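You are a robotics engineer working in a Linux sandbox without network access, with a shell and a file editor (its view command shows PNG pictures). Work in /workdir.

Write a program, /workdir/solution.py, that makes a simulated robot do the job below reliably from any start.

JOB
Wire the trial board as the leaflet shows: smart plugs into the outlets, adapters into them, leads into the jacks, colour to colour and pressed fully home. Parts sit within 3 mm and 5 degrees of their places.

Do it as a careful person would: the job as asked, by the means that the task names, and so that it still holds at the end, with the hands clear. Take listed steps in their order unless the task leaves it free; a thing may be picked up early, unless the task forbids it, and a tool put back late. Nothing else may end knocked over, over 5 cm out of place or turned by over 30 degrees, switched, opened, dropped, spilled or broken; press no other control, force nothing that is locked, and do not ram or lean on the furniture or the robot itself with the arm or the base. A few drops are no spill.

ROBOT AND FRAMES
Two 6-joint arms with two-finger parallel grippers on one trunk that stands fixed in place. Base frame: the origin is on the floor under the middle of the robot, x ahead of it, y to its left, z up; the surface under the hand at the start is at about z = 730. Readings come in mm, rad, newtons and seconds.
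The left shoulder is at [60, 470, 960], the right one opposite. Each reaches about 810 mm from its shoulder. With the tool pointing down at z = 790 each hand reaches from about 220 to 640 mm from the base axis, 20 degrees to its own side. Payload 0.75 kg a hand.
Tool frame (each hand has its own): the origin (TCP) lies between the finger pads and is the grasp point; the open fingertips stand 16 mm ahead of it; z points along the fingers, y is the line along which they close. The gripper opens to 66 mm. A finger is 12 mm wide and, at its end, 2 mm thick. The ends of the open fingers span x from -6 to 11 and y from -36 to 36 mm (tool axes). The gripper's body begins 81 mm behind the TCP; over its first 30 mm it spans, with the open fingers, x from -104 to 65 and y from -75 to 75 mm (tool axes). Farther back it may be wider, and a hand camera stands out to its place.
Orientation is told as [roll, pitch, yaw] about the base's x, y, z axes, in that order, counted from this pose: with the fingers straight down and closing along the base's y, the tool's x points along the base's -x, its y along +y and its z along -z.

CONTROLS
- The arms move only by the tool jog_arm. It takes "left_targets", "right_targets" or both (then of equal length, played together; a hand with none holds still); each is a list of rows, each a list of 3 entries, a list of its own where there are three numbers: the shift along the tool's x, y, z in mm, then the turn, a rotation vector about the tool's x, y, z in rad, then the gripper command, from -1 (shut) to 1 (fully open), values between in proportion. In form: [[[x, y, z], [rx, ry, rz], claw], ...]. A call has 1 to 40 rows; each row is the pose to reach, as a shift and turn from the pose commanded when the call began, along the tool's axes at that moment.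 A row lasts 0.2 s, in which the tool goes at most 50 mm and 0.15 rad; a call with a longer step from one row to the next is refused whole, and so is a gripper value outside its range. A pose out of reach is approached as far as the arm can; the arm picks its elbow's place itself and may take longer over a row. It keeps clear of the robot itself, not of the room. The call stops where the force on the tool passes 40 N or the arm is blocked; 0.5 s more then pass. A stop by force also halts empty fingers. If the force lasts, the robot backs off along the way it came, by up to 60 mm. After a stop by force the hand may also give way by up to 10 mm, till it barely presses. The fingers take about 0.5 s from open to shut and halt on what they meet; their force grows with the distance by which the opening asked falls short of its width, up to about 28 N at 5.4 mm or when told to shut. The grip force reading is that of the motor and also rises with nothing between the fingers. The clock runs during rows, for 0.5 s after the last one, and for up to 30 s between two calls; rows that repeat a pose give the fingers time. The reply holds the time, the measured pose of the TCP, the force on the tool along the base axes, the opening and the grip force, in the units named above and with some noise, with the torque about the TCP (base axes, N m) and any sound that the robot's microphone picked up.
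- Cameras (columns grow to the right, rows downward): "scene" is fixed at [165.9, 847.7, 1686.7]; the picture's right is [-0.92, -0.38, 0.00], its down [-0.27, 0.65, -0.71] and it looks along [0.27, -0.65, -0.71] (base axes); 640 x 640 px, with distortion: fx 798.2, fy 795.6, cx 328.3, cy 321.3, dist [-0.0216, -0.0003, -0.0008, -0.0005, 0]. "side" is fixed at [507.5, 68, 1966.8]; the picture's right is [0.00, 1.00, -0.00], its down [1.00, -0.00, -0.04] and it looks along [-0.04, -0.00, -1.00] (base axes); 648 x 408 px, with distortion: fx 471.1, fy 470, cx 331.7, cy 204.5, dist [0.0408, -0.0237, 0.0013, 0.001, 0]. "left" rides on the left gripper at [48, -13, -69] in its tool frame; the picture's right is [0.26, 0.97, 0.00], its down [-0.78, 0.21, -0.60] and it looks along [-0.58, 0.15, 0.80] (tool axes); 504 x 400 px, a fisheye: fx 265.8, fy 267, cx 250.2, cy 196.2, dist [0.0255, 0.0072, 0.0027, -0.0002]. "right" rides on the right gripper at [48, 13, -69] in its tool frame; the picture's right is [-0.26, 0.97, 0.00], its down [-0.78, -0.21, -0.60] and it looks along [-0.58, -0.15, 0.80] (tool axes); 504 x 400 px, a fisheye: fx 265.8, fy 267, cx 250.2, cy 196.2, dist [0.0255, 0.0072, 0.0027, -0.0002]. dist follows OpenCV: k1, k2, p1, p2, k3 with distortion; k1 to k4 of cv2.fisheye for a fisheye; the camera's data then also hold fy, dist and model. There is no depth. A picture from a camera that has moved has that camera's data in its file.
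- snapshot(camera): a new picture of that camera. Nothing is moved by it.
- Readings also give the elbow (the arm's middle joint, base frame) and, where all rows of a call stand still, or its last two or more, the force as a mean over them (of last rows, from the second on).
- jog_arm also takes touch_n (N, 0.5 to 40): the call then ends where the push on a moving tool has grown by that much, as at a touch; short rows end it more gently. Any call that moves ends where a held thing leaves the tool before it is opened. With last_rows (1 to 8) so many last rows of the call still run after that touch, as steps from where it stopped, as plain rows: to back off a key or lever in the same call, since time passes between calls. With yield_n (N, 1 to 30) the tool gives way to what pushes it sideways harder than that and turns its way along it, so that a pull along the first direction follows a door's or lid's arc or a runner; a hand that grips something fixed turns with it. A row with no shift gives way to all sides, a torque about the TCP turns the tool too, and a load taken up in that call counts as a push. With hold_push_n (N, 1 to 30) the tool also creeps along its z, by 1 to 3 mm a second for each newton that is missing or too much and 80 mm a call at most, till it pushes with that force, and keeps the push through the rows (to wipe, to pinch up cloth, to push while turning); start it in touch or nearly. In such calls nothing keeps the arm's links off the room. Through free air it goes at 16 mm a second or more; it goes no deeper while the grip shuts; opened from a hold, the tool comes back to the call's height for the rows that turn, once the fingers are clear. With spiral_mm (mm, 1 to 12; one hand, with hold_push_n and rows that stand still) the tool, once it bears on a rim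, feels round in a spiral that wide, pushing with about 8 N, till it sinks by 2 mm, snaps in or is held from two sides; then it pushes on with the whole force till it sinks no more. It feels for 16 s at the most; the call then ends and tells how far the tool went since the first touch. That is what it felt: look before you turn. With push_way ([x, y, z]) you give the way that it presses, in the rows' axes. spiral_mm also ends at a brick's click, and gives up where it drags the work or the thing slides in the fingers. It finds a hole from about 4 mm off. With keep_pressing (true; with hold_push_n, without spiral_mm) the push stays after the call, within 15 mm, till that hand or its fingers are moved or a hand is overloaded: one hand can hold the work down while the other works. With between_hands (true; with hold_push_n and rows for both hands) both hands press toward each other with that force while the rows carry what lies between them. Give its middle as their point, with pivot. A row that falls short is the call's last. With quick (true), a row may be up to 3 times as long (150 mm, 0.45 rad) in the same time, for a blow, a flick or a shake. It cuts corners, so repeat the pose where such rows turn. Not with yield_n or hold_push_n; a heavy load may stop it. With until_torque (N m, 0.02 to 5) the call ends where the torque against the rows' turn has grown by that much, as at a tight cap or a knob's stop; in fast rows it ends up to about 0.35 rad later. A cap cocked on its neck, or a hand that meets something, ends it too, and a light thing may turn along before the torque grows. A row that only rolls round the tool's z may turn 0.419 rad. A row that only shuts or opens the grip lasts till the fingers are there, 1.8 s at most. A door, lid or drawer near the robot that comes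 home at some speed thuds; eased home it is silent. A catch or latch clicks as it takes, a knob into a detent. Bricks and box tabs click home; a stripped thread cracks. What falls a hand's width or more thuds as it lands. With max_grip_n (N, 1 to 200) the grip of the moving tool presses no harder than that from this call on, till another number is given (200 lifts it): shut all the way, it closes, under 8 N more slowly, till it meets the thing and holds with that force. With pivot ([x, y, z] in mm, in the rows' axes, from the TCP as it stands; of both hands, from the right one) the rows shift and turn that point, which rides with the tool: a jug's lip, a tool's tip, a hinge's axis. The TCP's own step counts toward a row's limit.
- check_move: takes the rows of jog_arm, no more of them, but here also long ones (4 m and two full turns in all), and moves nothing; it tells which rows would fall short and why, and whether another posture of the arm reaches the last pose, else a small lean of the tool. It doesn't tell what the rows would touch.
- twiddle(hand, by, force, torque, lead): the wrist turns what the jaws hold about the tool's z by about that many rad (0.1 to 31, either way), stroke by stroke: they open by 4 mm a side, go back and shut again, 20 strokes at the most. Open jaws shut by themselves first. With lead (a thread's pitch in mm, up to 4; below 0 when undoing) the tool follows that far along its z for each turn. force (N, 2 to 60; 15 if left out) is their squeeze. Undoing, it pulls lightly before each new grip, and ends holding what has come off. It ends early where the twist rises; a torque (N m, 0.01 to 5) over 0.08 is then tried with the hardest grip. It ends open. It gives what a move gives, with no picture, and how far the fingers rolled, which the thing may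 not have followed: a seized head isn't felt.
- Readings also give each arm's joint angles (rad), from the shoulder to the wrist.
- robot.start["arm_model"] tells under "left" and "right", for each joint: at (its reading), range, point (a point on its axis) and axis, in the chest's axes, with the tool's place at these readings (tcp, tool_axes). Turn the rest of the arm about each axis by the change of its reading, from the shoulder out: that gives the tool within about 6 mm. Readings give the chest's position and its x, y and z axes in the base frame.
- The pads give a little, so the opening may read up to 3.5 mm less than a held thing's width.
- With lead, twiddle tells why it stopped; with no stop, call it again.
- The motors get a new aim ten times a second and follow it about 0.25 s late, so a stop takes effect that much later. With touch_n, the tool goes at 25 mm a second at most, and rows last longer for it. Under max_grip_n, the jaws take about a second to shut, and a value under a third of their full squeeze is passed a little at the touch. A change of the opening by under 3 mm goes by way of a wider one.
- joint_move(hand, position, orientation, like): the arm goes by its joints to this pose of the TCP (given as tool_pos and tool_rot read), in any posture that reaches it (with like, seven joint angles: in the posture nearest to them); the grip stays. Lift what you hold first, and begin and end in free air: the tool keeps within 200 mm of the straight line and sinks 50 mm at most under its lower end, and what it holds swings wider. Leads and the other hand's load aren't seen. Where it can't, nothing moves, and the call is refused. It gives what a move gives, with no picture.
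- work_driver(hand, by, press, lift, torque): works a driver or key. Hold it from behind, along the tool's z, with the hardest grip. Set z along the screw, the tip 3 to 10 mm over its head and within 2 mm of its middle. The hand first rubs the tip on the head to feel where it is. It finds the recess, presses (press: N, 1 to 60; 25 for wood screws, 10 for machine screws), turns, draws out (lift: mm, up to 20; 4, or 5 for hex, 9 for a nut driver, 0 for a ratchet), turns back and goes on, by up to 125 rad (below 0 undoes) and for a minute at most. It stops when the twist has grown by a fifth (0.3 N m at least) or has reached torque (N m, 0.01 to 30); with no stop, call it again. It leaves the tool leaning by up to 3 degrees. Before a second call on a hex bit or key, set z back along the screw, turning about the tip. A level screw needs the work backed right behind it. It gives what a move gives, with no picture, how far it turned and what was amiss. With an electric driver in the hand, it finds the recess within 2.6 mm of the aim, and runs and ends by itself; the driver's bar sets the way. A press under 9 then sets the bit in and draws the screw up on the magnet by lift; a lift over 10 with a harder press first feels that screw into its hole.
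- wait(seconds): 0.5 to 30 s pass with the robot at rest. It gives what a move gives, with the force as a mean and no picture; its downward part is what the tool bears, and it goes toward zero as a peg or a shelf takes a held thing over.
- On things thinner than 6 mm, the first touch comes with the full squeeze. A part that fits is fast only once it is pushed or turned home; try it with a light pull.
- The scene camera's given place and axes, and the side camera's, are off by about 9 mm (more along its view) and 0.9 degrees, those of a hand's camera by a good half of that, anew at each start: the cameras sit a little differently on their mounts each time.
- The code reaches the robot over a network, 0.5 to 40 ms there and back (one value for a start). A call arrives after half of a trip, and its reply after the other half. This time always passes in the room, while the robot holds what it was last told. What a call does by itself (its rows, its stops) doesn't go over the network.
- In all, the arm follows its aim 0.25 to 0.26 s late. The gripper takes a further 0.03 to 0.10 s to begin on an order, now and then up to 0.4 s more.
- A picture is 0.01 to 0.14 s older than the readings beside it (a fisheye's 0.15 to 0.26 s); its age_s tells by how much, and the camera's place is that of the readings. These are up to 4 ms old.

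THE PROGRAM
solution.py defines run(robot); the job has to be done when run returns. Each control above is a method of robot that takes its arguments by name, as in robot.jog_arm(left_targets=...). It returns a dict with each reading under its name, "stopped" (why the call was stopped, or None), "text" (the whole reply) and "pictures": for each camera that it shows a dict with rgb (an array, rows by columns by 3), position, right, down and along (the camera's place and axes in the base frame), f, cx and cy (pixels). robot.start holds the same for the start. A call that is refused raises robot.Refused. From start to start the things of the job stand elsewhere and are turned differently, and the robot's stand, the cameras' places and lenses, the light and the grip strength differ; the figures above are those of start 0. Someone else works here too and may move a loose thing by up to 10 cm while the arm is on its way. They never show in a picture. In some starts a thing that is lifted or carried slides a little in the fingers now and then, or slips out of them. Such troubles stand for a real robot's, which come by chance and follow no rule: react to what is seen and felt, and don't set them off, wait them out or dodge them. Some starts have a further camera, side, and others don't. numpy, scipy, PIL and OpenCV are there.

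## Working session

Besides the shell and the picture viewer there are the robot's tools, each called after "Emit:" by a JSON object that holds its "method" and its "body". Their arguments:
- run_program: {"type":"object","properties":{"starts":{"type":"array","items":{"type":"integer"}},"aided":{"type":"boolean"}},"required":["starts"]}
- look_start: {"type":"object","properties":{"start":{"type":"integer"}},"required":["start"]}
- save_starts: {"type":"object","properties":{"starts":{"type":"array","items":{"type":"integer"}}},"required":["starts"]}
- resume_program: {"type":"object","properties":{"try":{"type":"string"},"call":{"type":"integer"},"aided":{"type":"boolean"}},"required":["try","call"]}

Start 0 reads:
t: 0.0
left_tool_pos: [302.9, 737.8, 953.8]
left_tool_rot: [-0.024, 0.023, 0.0]
left_force: [0.2, -0.7, -0.6]
left_moment: [-0.01, -0.02, 0.01]
left_finger_gap: 65.7
left_grip_force: 0.0
left_joint angles: [-0.834, 0.087, 0.0, 1.824, 0.0, 1.264, -0.834]
left_elbow: [117.8, 533.8, 1252.9]
right_tool_pos: [343.1, -87.0, 1017.9]
right_tool_rot: [-0.01, 0.007, 0.002]
right_force: [-0.8, -0.7, 0.3]
right_moment: [-0.02, 0.04, -0.03]
right_finger_gap: 66.1
right_grip_force: 0.0
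right_joint angles: [0.934, 0.429, 0.0, 1.11, 0.0, 1.614, 0.932]
right_elbow: [164.4, -329.4, 1209.3]
chest position: [0.0, 0.0, 959.9]
chest axes: [[1.0, 0.0, 0.0], [0.0, 1.0, 0.0], [0.0, 0.0, 1.0]]
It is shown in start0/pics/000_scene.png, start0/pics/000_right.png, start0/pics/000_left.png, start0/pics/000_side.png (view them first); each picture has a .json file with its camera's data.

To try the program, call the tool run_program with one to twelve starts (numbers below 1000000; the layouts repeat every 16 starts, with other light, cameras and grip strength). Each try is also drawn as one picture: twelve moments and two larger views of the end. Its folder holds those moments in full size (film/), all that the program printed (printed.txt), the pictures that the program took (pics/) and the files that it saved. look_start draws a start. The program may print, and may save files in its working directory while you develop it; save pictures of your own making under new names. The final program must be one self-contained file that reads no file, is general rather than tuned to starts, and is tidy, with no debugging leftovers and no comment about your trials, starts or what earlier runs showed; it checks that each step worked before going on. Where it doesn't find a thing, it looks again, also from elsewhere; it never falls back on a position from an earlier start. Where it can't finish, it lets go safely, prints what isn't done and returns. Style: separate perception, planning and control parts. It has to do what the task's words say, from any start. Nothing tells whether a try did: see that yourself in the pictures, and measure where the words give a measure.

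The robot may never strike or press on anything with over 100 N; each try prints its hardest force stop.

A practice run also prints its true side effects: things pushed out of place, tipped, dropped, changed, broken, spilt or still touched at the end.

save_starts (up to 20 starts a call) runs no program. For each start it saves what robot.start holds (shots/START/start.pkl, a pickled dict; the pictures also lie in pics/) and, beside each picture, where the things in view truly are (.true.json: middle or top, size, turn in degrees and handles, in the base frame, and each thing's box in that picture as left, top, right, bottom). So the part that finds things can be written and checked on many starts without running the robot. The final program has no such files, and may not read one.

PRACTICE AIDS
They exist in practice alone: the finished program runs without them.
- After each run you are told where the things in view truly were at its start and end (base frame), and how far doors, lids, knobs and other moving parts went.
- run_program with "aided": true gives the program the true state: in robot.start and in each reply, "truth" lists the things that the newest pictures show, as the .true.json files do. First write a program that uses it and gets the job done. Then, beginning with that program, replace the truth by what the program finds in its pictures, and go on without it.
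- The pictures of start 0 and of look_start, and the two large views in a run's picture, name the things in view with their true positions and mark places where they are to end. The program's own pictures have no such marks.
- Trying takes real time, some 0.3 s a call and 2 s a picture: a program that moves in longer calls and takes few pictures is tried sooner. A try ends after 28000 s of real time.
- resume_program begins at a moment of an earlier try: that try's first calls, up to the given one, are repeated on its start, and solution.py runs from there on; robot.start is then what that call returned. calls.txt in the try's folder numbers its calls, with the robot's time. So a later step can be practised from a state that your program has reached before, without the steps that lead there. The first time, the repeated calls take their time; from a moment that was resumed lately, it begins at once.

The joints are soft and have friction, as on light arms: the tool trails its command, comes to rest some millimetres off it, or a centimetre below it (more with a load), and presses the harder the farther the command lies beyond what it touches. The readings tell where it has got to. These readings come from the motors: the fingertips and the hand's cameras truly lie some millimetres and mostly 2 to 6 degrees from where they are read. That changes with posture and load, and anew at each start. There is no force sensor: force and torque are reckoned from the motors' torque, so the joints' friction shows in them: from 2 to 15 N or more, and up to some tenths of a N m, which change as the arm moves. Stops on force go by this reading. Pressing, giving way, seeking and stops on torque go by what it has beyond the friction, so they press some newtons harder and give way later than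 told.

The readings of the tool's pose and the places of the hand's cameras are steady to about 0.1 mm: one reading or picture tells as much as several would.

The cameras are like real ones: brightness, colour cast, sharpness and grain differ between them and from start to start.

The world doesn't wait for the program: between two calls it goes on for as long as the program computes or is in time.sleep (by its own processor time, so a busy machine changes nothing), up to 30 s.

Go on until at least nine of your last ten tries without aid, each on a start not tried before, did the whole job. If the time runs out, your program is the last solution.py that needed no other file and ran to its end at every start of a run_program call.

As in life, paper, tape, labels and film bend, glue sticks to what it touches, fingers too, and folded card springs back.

```bash
cd /workdir; ls -laR . | head -50; cat start0/pics/*.json; nproc; free -g; python3 -c "import cv2, scipy, numpy; print(cv2.__version__, scipy.__version__, numpy.__version__)"; pip list 2>/dev/null
```

```text
.:
total 16
drwxr-xr-x  4 agent agent 4096 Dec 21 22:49 .
drwxr-xr-x 22 root  root  4096 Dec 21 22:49 ..
drwxr-xr-x  2 agent agent 4096 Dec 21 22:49 pics
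drwxr-xr-x  3 agent agent 4096 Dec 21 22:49 start0

./pics:
total 8
drwxr-xr-x 2 agent agent 4096 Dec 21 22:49 .
drwxr-xr-x 4 agent agent 4096 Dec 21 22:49 ..

./start0:
total 12
drwxr-xr-x 3 agent agent 4096 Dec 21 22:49 .
drwxr-xr-x 4 agent agent 4096 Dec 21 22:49 ..
drwxr-xr-x 2 agent agent 4096 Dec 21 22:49 pics

./start0/pics:
total 1404
drwxr-xr-x 2 agent agent   4096 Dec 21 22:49 .
drwxr-xr-x 3 agent agent   4096 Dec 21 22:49 ..
-rw-r--r-- 1 agent agent    271 Jan  1  1970 000_left.json
-rw-r--r-- 1 agent agent 239562 Jan  1  1970 000_left.png
-rw-r--r-- 1 agent agent    273 Jan  1  1970 000_right.json
-rw-r--r-- 1 agent agent 250825 Jan  1  1970 000_right.png
-rw-r--r-- 1 agent agent    277 Jan  1  1970 000_scene.json
-rw-r--r-- 1 agent agent 564679 Jan  1  1970 000_scene.png
-rw-r--r-- 1 agent agent    270 Jan  1  1970 000_side.json
-rw-r--r-- 1 agent agent 348381 Jan  1  1970 000_side.png
{"position": [256.5, 727.8, 1022.9], "right": [-0.258, 0.966, -0.0171], "down": [0.7879, 0.2206, 0.5748], "along": [0.5591, 0.1348, -0.8181], "f": 265.8, "cx": 250.2, "cy": 196.2, "fy": 267.0, "dist": [0.0255, 0.0072, 0.0027, -0.0002], "model": "fisheye", "age_s": 0.195}{"position": [296.6, -73.5, 1087.1], "right": [0.2528, 0.9675, -0.0094], "down": [0.7799, -0.198, 0.5938], "along": [0.5726, -0.1575, -0.8046], "f": 265.8, "cx": 250.2, "cy": 196.2, "fy": 267.0, "dist": [0.0255, 0.0072, 0.0027, -0.0002], "model": "fisheye", "age_s": 0.213}{"position": [165.9, 847.7, 1686.7], "right": [-0.9237, -0.3831, 0.0], "down": [-0.2705, 0.6521, -0.7083], "along": [0.2713, -0.6542, -0.706], "f": 798.2, "cx": 328.3, "cy": 321.3, "fy": 795.6, "dist": [-0.0216, -0.0003, -0.0008, -0.0005, 0], "model": "radial", "age_s": 0.069}{"position": [507.5, 68.0, 1966.8], "right": [0.0, 1.0, -0.0013], "down":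 [0.9993, -0.0001, -0.0382], "along": [-0.0382, -0.0013, -0.9993], "f": 471.1, "cx": 331.7, "cy": 204.5, "fy": 470.0, "dist": [0.0408, -0.0237, 0.0013, 0.001, 0], "model": "radial", "age_s": 0.097}2
               total        used        free      shared  buff/cache   available
Mem:               3           0           3           0           0           3
Swap:              0           0           0
4.12.0 1.16.1 2.3.5
```

View /workdir/start0/pics/000_scene.png

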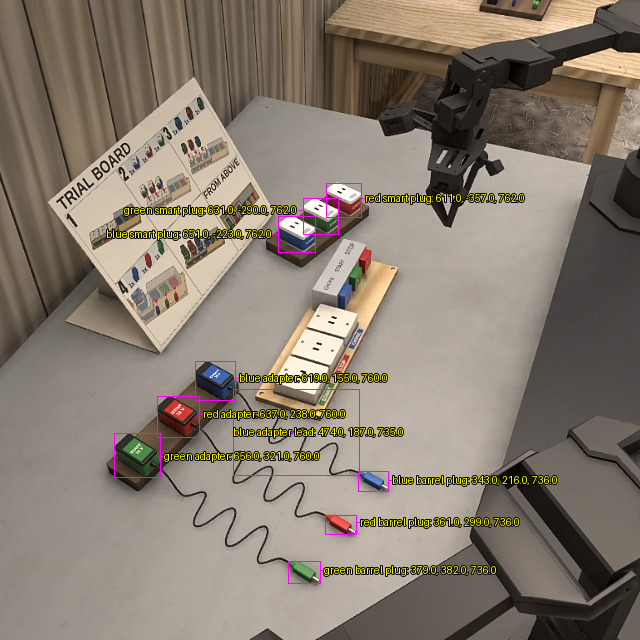

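View /workdir/start0/pics/000_right.png

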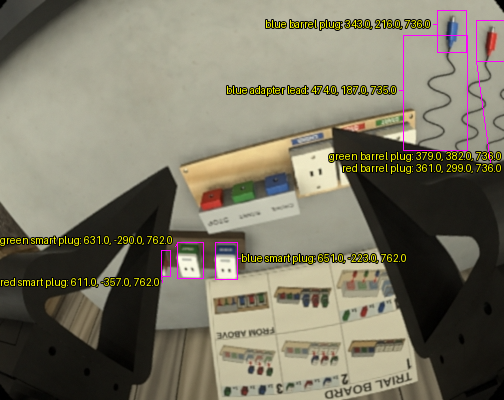

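View /workdir/start0/pics/000_left.png

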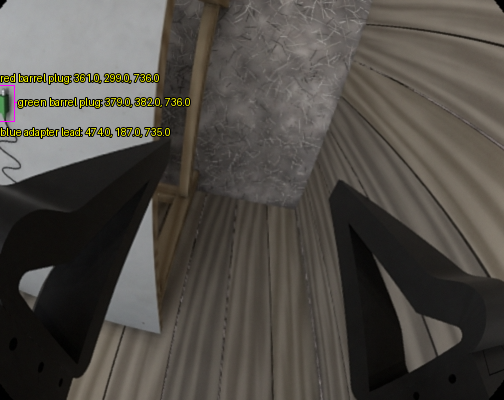

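View /workdir/start0/pics/000_side.png

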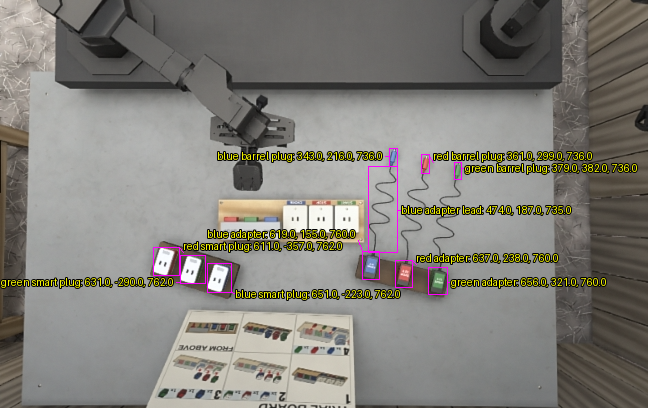

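Emit:
{"method": "save_starts", "body": {"starts": [0,1,2,3,4,5,6,7,8,9,10,11,12,13,14,15]}}

```text
shots/0: start.pkl, pics/000_scene.true.json, pics/000_right.true.json, pics/000_left.true.json, pics/000_side.true.json
shots/1: start.pkl, pics/000_scene.true.json, pics/000_right.true.json, pics/000_left.true.json, pics/000_side.true.json
shots/2: start.pkl, pics/000_scene.true.json, pics/000_right.true.json, pics/000_left.true.json, pics/000_side.true.json
shots/3: start.pkl, pics/000_scene.true.json, pics/000_right.true.json, pics/000_left.true.json, pics/000_side.true.json
shots/4: start.pkl, pics/000_scene.true.json, pics/000_right.true.json, pics/000_left.true.json, pics/000_side.true.json
shots/5: start.pkl, pics/000_scene.true.json, pics/000_right.true.json, pics/000_left.true.json, pics/000_side.true.json
shots/6: start.pkl, pics/000_scene.true.json, pics/000_right.true.json, pics/000_left.true.json, pics/000_side.true.json
shots/7: start.pkl, pics/000_scene.true.json, pics/000_right.true.json, pics/000_left.true.json, pics/000_side.true.json
shots/8: start.pkl, pics/000_scene.true.json, pics/000_right.true.json, pics/000_left.true.json, pics/000_side.true.json
shots/9: start.pkl, pics/000_scene.true.json, pics/000_right.true.json, pics/000_left.true.json, pics/000_side.true.json
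shots/10: start.pkl, pics/000_scene.true.json, pics/000_right.true.json, pics/000_left.true.json, pics/000_side.true.json
shots/11: start.pkl, pics/000_scene.true.json, pics/000_right.true.json, pics/000_left.true.json, pics/000_side.true.json
shots/12: start.pkl, pics/000_scene.true.json, pics/000_right.true.json, pics/000_left.true.json, pics/000_side.true.json
shots/13: start.pkl, pics/000_scene.true.json, pics/000_right.true.json, pics/000_left.true.json, pics/000_side.true.json
shots/14: start.pkl, pics/000_scene.true.json, pics/000_right.true.json, pics/000_left.true.json, pics/000_side.true.json
shots/15: start.pkl, pics/000_scene.true.json, pics/000_right.true.json, pics/000_left.true.json, pics/000_side.true.json
```

```bash
cd /workdir; ls shots/0 shots/0/pics; cat shots/0/pics/000_scene.true.json; echo; python3 -c "
import pickle
s=pickle.load(open('shots/0/start.pkl','rb'))
for k,v in s.items():
    if k=='pictures':
        for c,p in v.items():
            print(c,{a:(b if a!='rgb' else b.shape) for a,b in p.items()})
    else: print(k,repr(v))
"
```

```text
shots/0:
pics
start.pkl

shots/0/pics:
000_left.json
000_left.png
000_left.true.json
000_right.json
000_right.png
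000_right.true.json
000_scene.json
000_scene.png
000_scene.true.json
000_side.json
000_side.png
000_side.true.json
{"time_s": 0.0, "things": [{"name": "green smart plug", "centre": [631.0, -290.0, 762.0], "size": [36.0, 62.0, 52.0], "yaw": -107.0, "tilt": 0, "foot_top_z": [735.0, 788.0], "box": [303, 198, 338, 234]}, {"name": "red smart plug", "centre": [611.0, -357.0, 762.0], "size": [36.0, 62.0, 52.0], "yaw": -107.0, "tilt": 0, "foot_top_z": [735.0, 788.0], "box": [326, 183, 361, 217]}, {"name": "blue smart plug", "centre": [651.0, -223.0, 762.0], "size": [36.0, 62.0, 52.0], "yaw": -107.0, "tilt": 0, "foot_top_z": [735.0, 788.0], "box": [278, 216, 315, 252]}, {"name": "green adapter", "centre": [656.0, 321.0, 760.0], "size": [31.0, 65.0, 48.0], "yaw": -102.0, "tilt": 0, "foot_top_z": [735.0, 784.0], "box": [114, 433, 160, 477]}, {"name": "red adapter", "centre": [637.0, 238.0, 760.0], "size": [31.0, 65.0, 48.0], "yaw": -102.0, "tilt": 0, "foot_top_z": [735.0, 784.0], "box": [157, 396, 199, 437]}, {"name": "blue adapter", "centre": [619.0, 155.0, 760.0], "size": [31.0, 65.0, 48.0], "yaw": -102.0, "tilt": 0, "foot_top_z": [735.0, 784.0], "box": [195, 361, 235, 400]}, {"name": "green barrel plug", "centre": [379.0, 382.0, 736.0], "size": [13.0, 13.0, 48.0], "yaw": -102.0, "tilt": 90, "foot_top_z": [730.0, 743.0], "box": [288, 561, 320, 583]}, {"name": "red barrel plug", "centre": [361.0, 299.0, 736.0], "size": [13.0, 13.0, 48.0], "yaw": -102.0, "tilt": 90, "foot_top_z": [730.0, 743.0], "box": [325, 515, 356, 534]}, {"name": "blue barrel plug", "centre": [343.0, 216.0, 736.0], "size": [13.0, 13.0, 48.0], "yaw": -102.0, "tilt": 90, "foot_top_z": [730.0, 743.0], "box": [358, 471, 388, 491]}, {"name": "blue adapter lead", "centre": [474.0, 187.0, 735.0], "corners": [[366.0, 211.0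, 736.0], [588.0, 162.0, 771.0], [588.0, 162.0, 771.0], [366.0, 211.0, 736.0]], "top_z": 771.0, "box": [233, 389, 359, 475]}]}
stopped None
text 't: 0.0\nleft_tool_pos: [302.9, 737.8, 953.8]\nleft_tool_rot: [-0.024, 0.023, 0.0]\nleft_force: [0.2, -0.7, -0.6]\nleft_moment: [-0.01, -0.02, 0.01]\nleft_finger_gap: 65.7\nleft_grip_force: 0.0\nleft_joint angles: [-0.834, 0.087, 0.0, 1.824, 0.0, 1.264, -0.834]\nleft_elbow: [117.8, 533.8, 1252.9]\nright_tool_pos: [343.1, -87.0, 1017.9]\nright_tool_rot: [-0.01, 0.007, 0.002]\nright_force: [-0.8, -0.7, 0.3]\nright_moment: [-0.02, 0.04, -0.03]\nright_finger_gap: 66.1\nright_grip_force: 0.0\nright_joint angles: [0.934, 0.429, 0.0, 1.11, 0.0, 1.614, 0.932]\nright_elbow: [164.4, -329.4, 1209.3]\nchest position: [0.0, 0.0, 959.9]\nchest axes: [[1.0, 0.0, 0.0], [0.0, 1.0, 0.0], [0.0, 0.0, 1.0]]'
t 0.0
left_tool_pos [302.9, 737.8, 953.8]
left_tool_rot [-0.024, 0.023, 0.0]
left_force [0.2, -0.7, -0.6]
left_moment [-0.01, -0.02, 0.01]
left_finger_gap 65.7
left_grip_force 0.0
left_joint angles [-0.834, 0.087, 0.0, 1.824, 0.0, 1.264, -0.834]
left_elbow [117.8, 533.8, 1252.9]
right_tool_pos [343.1, -87.0, 1017.9]
right_tool_rot [-0.01, 0.007, 0.002]
right_force [-0.8, -0.7, 0.3]
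right_moment [-0.02, 0.04, -0.03]
right_finger_gap 66.1
right_grip_force 0.0
right_joint angles [0.934, 0.429, 0.0, 1.11, 0.0, 1.614, 0.932]
right_elbow [164.4, -329.4, 1209.3]
chest position [0.0, 0.0, 959.9]
chest axes [[1.0, 0.0, 0.0], [0.0, 1.0, 0.0], [0.0, 0.0, 1.0]]
scene {'position': array([ 165.9,  847.7, 1686.7]), 'right': array([-0.9237, -0.3831,  0.    ]), 'down': array([-0.2705,  0.6521, -0.7083]), 'along': array([ 0.2713, -0.6542, -0.706 ]), 'f': 798.2, 'cx': 328.3, 'cy': 321.3, 'fy': 795.6, 'dist': array([-0.0216, -0.0003, -0.0008, -0.0005,  0.    ]), 'model': 'radial', 'age_s': 0.069, 'rgb': (640, 640, 3)}
right {'position': array([ 296.6,  -73.5, 1087.1]), 'right': array([ 0.2528,  0.9675, -0.0094]), 'down': array([ 0.7799, -0.198 ,  0.5938]), 'along': array([ 0.5726, -0.1575, -0.8046]), 'f': 265.8, 'cx': 250.2, 'cy': 196.2, 'fy': 267.0, 'dist': array([ 0.0255,  0.0072,  0.0027, -0.0002]), 'model': 'fisheye', 'age_s': 0.213, 'rgb': (400, 504, 3)}
left {'position': array([ 256.5,  727.8, 1022.9]), 'right': array([-0.258 ,  0.966 , -0.0171]), 'down': array([0.7879, 0.2206, 0.5748]), 'along': array([ 0.5591,  0.1348, -0.8181]), 'f': 265.8, 'cx': 250.2, 'cy': 196.2, 'fy': 267.0, 'dist': array([ 0.0255,  0.0072,  0.0027, -0.0002]), 'model': 'fisheye', 'age_s': 0.195, 'rgb': (400, 504, 3)}
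side {'position': array([ 507.5,   68. , 1966.8]), 'right': array([ 0.    ,  1.    , -0.0013]), 'down': array([ 9.993e-01, -1.000e-04, -3.820e-02]), 'along': array([-0.0382, -0.0013, -0.9993]), 'f': 471.1, 'cx': 331.7, 'cy': 204.5, 'fy': 470.0, 'dist': array([ 0.0408, -0.0237,  0.0013,  0.001 ,  0.    ]), 'model': 'radial', 'age_s': 0.097, 'rgb': (408, 648, 3)}
arm_model {'left': {'at': [-0.83409, 0.08762, 0.0, 1.82369, -0.0007, 1.26449, -0.83374], 'range': [[-3.05433, 3.05433], [-1.81514, 1.22173], [0.0, 0.0], [0.03491, 3.10669], [-3.05433, 3.05433], [-1.8326, 2.19911], [-3.05433, 3.05433]], 'point': [[60.0, 470.0, -48.0], [60.0, 470.0, 0.0], [60.0, 470.0, 0.0], [117.5, 533.4, 293.6], [244.2, 673.0, 226.8], [307.5, 742.8, 193.4], [305.0, 740.2, 88.7]], 'axis': [[0.0, 0.0, -1.0], [-0.7407, 0.6719, 0.0], [0.0, 0.0, 0.0], [-0.7407, 0.6719, 0.0], [-0.6333, -0.6981, 0.334], [-0.7405, 0.672, 0.0007], [0.0235, 0.0249, 0.9994]], 'slides': [False, False, False, False, False, False, False], 'tcp': [302.9, 737.9, -6.2], 'tool_axes': [[-0.9997, -0.0005, 0.0227], [-0.0011, 0.9997, -0.0249], [-0.0227, -0.0249, -0.9994]]}, 'right': {'at': [0.93427, 0.429, 0.0, 1.1102, 0.00035, 1.61478, 0.93131], 'range': [[-3.05433, 3.05433], [-1.81514, 1.22173], [0.0, 0.0], [0.03491, 3.10669], [-3.05433, 3.05433], [-1.8326, 2.19911], [-3.05433, 3.05433]], 'point': [[60.0, -470.0, -48.1], [60.0, -470.0, 0.0], [60.0, -470.0, 0.0], [166.4, -326.1, 248.0], [285.2, -165.3, 254.3], [344.6, -85.0, 257.5], [343.8, -86.0, 152.8]], 'axis': [[0.0, 0.0, 1.0], [-0.8042, 0.5944, 0.0], [0.0, 0.0, 0.0], [-0.8042, 0.5944, 0.0], [0.5941, 0.8038, 0.0315], [-0.8042, 0.5944, 0.0004], [-0.0077, -0.0098, -0.9999]], 'slides': [False, False, False, False, False, False, False], 'tcp': [343.1, -86.9, 57.8], 'tool_axes': [[-1.0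, -0.0021, 0.0069], [-0.0022, 1.0, -0.0098], [-0.0069, -0.0098, -0.9999]]}}
```

```bash
cd /workdir; mkdir -p v; python3 -c "
from PIL import Image
import os
for cam,sz in (('scene',(480,480)),('side',(486,306)),('right',(504,400)),('left',(504,400))):
    W=Image.new('RGB',(sz[0]*4,sz[1]*4))
    for i in range(16):
        p=f'shots/{i}/pics/000_{cam}.png'
        if os.path.exists(p):
            W.paste(Image.open(p).resize(sz),((i%4)*sz[0],(i//4)*sz[1]))
    W.save(f'v/all_{cam}.png')
im=Image.open('shots/0/pics/000_scene.png'); im.crop((40,60,400,420)).resize((1440,1440),Image.LANCZOS).save('v/a.png')
"
```

```text
(no output)
```

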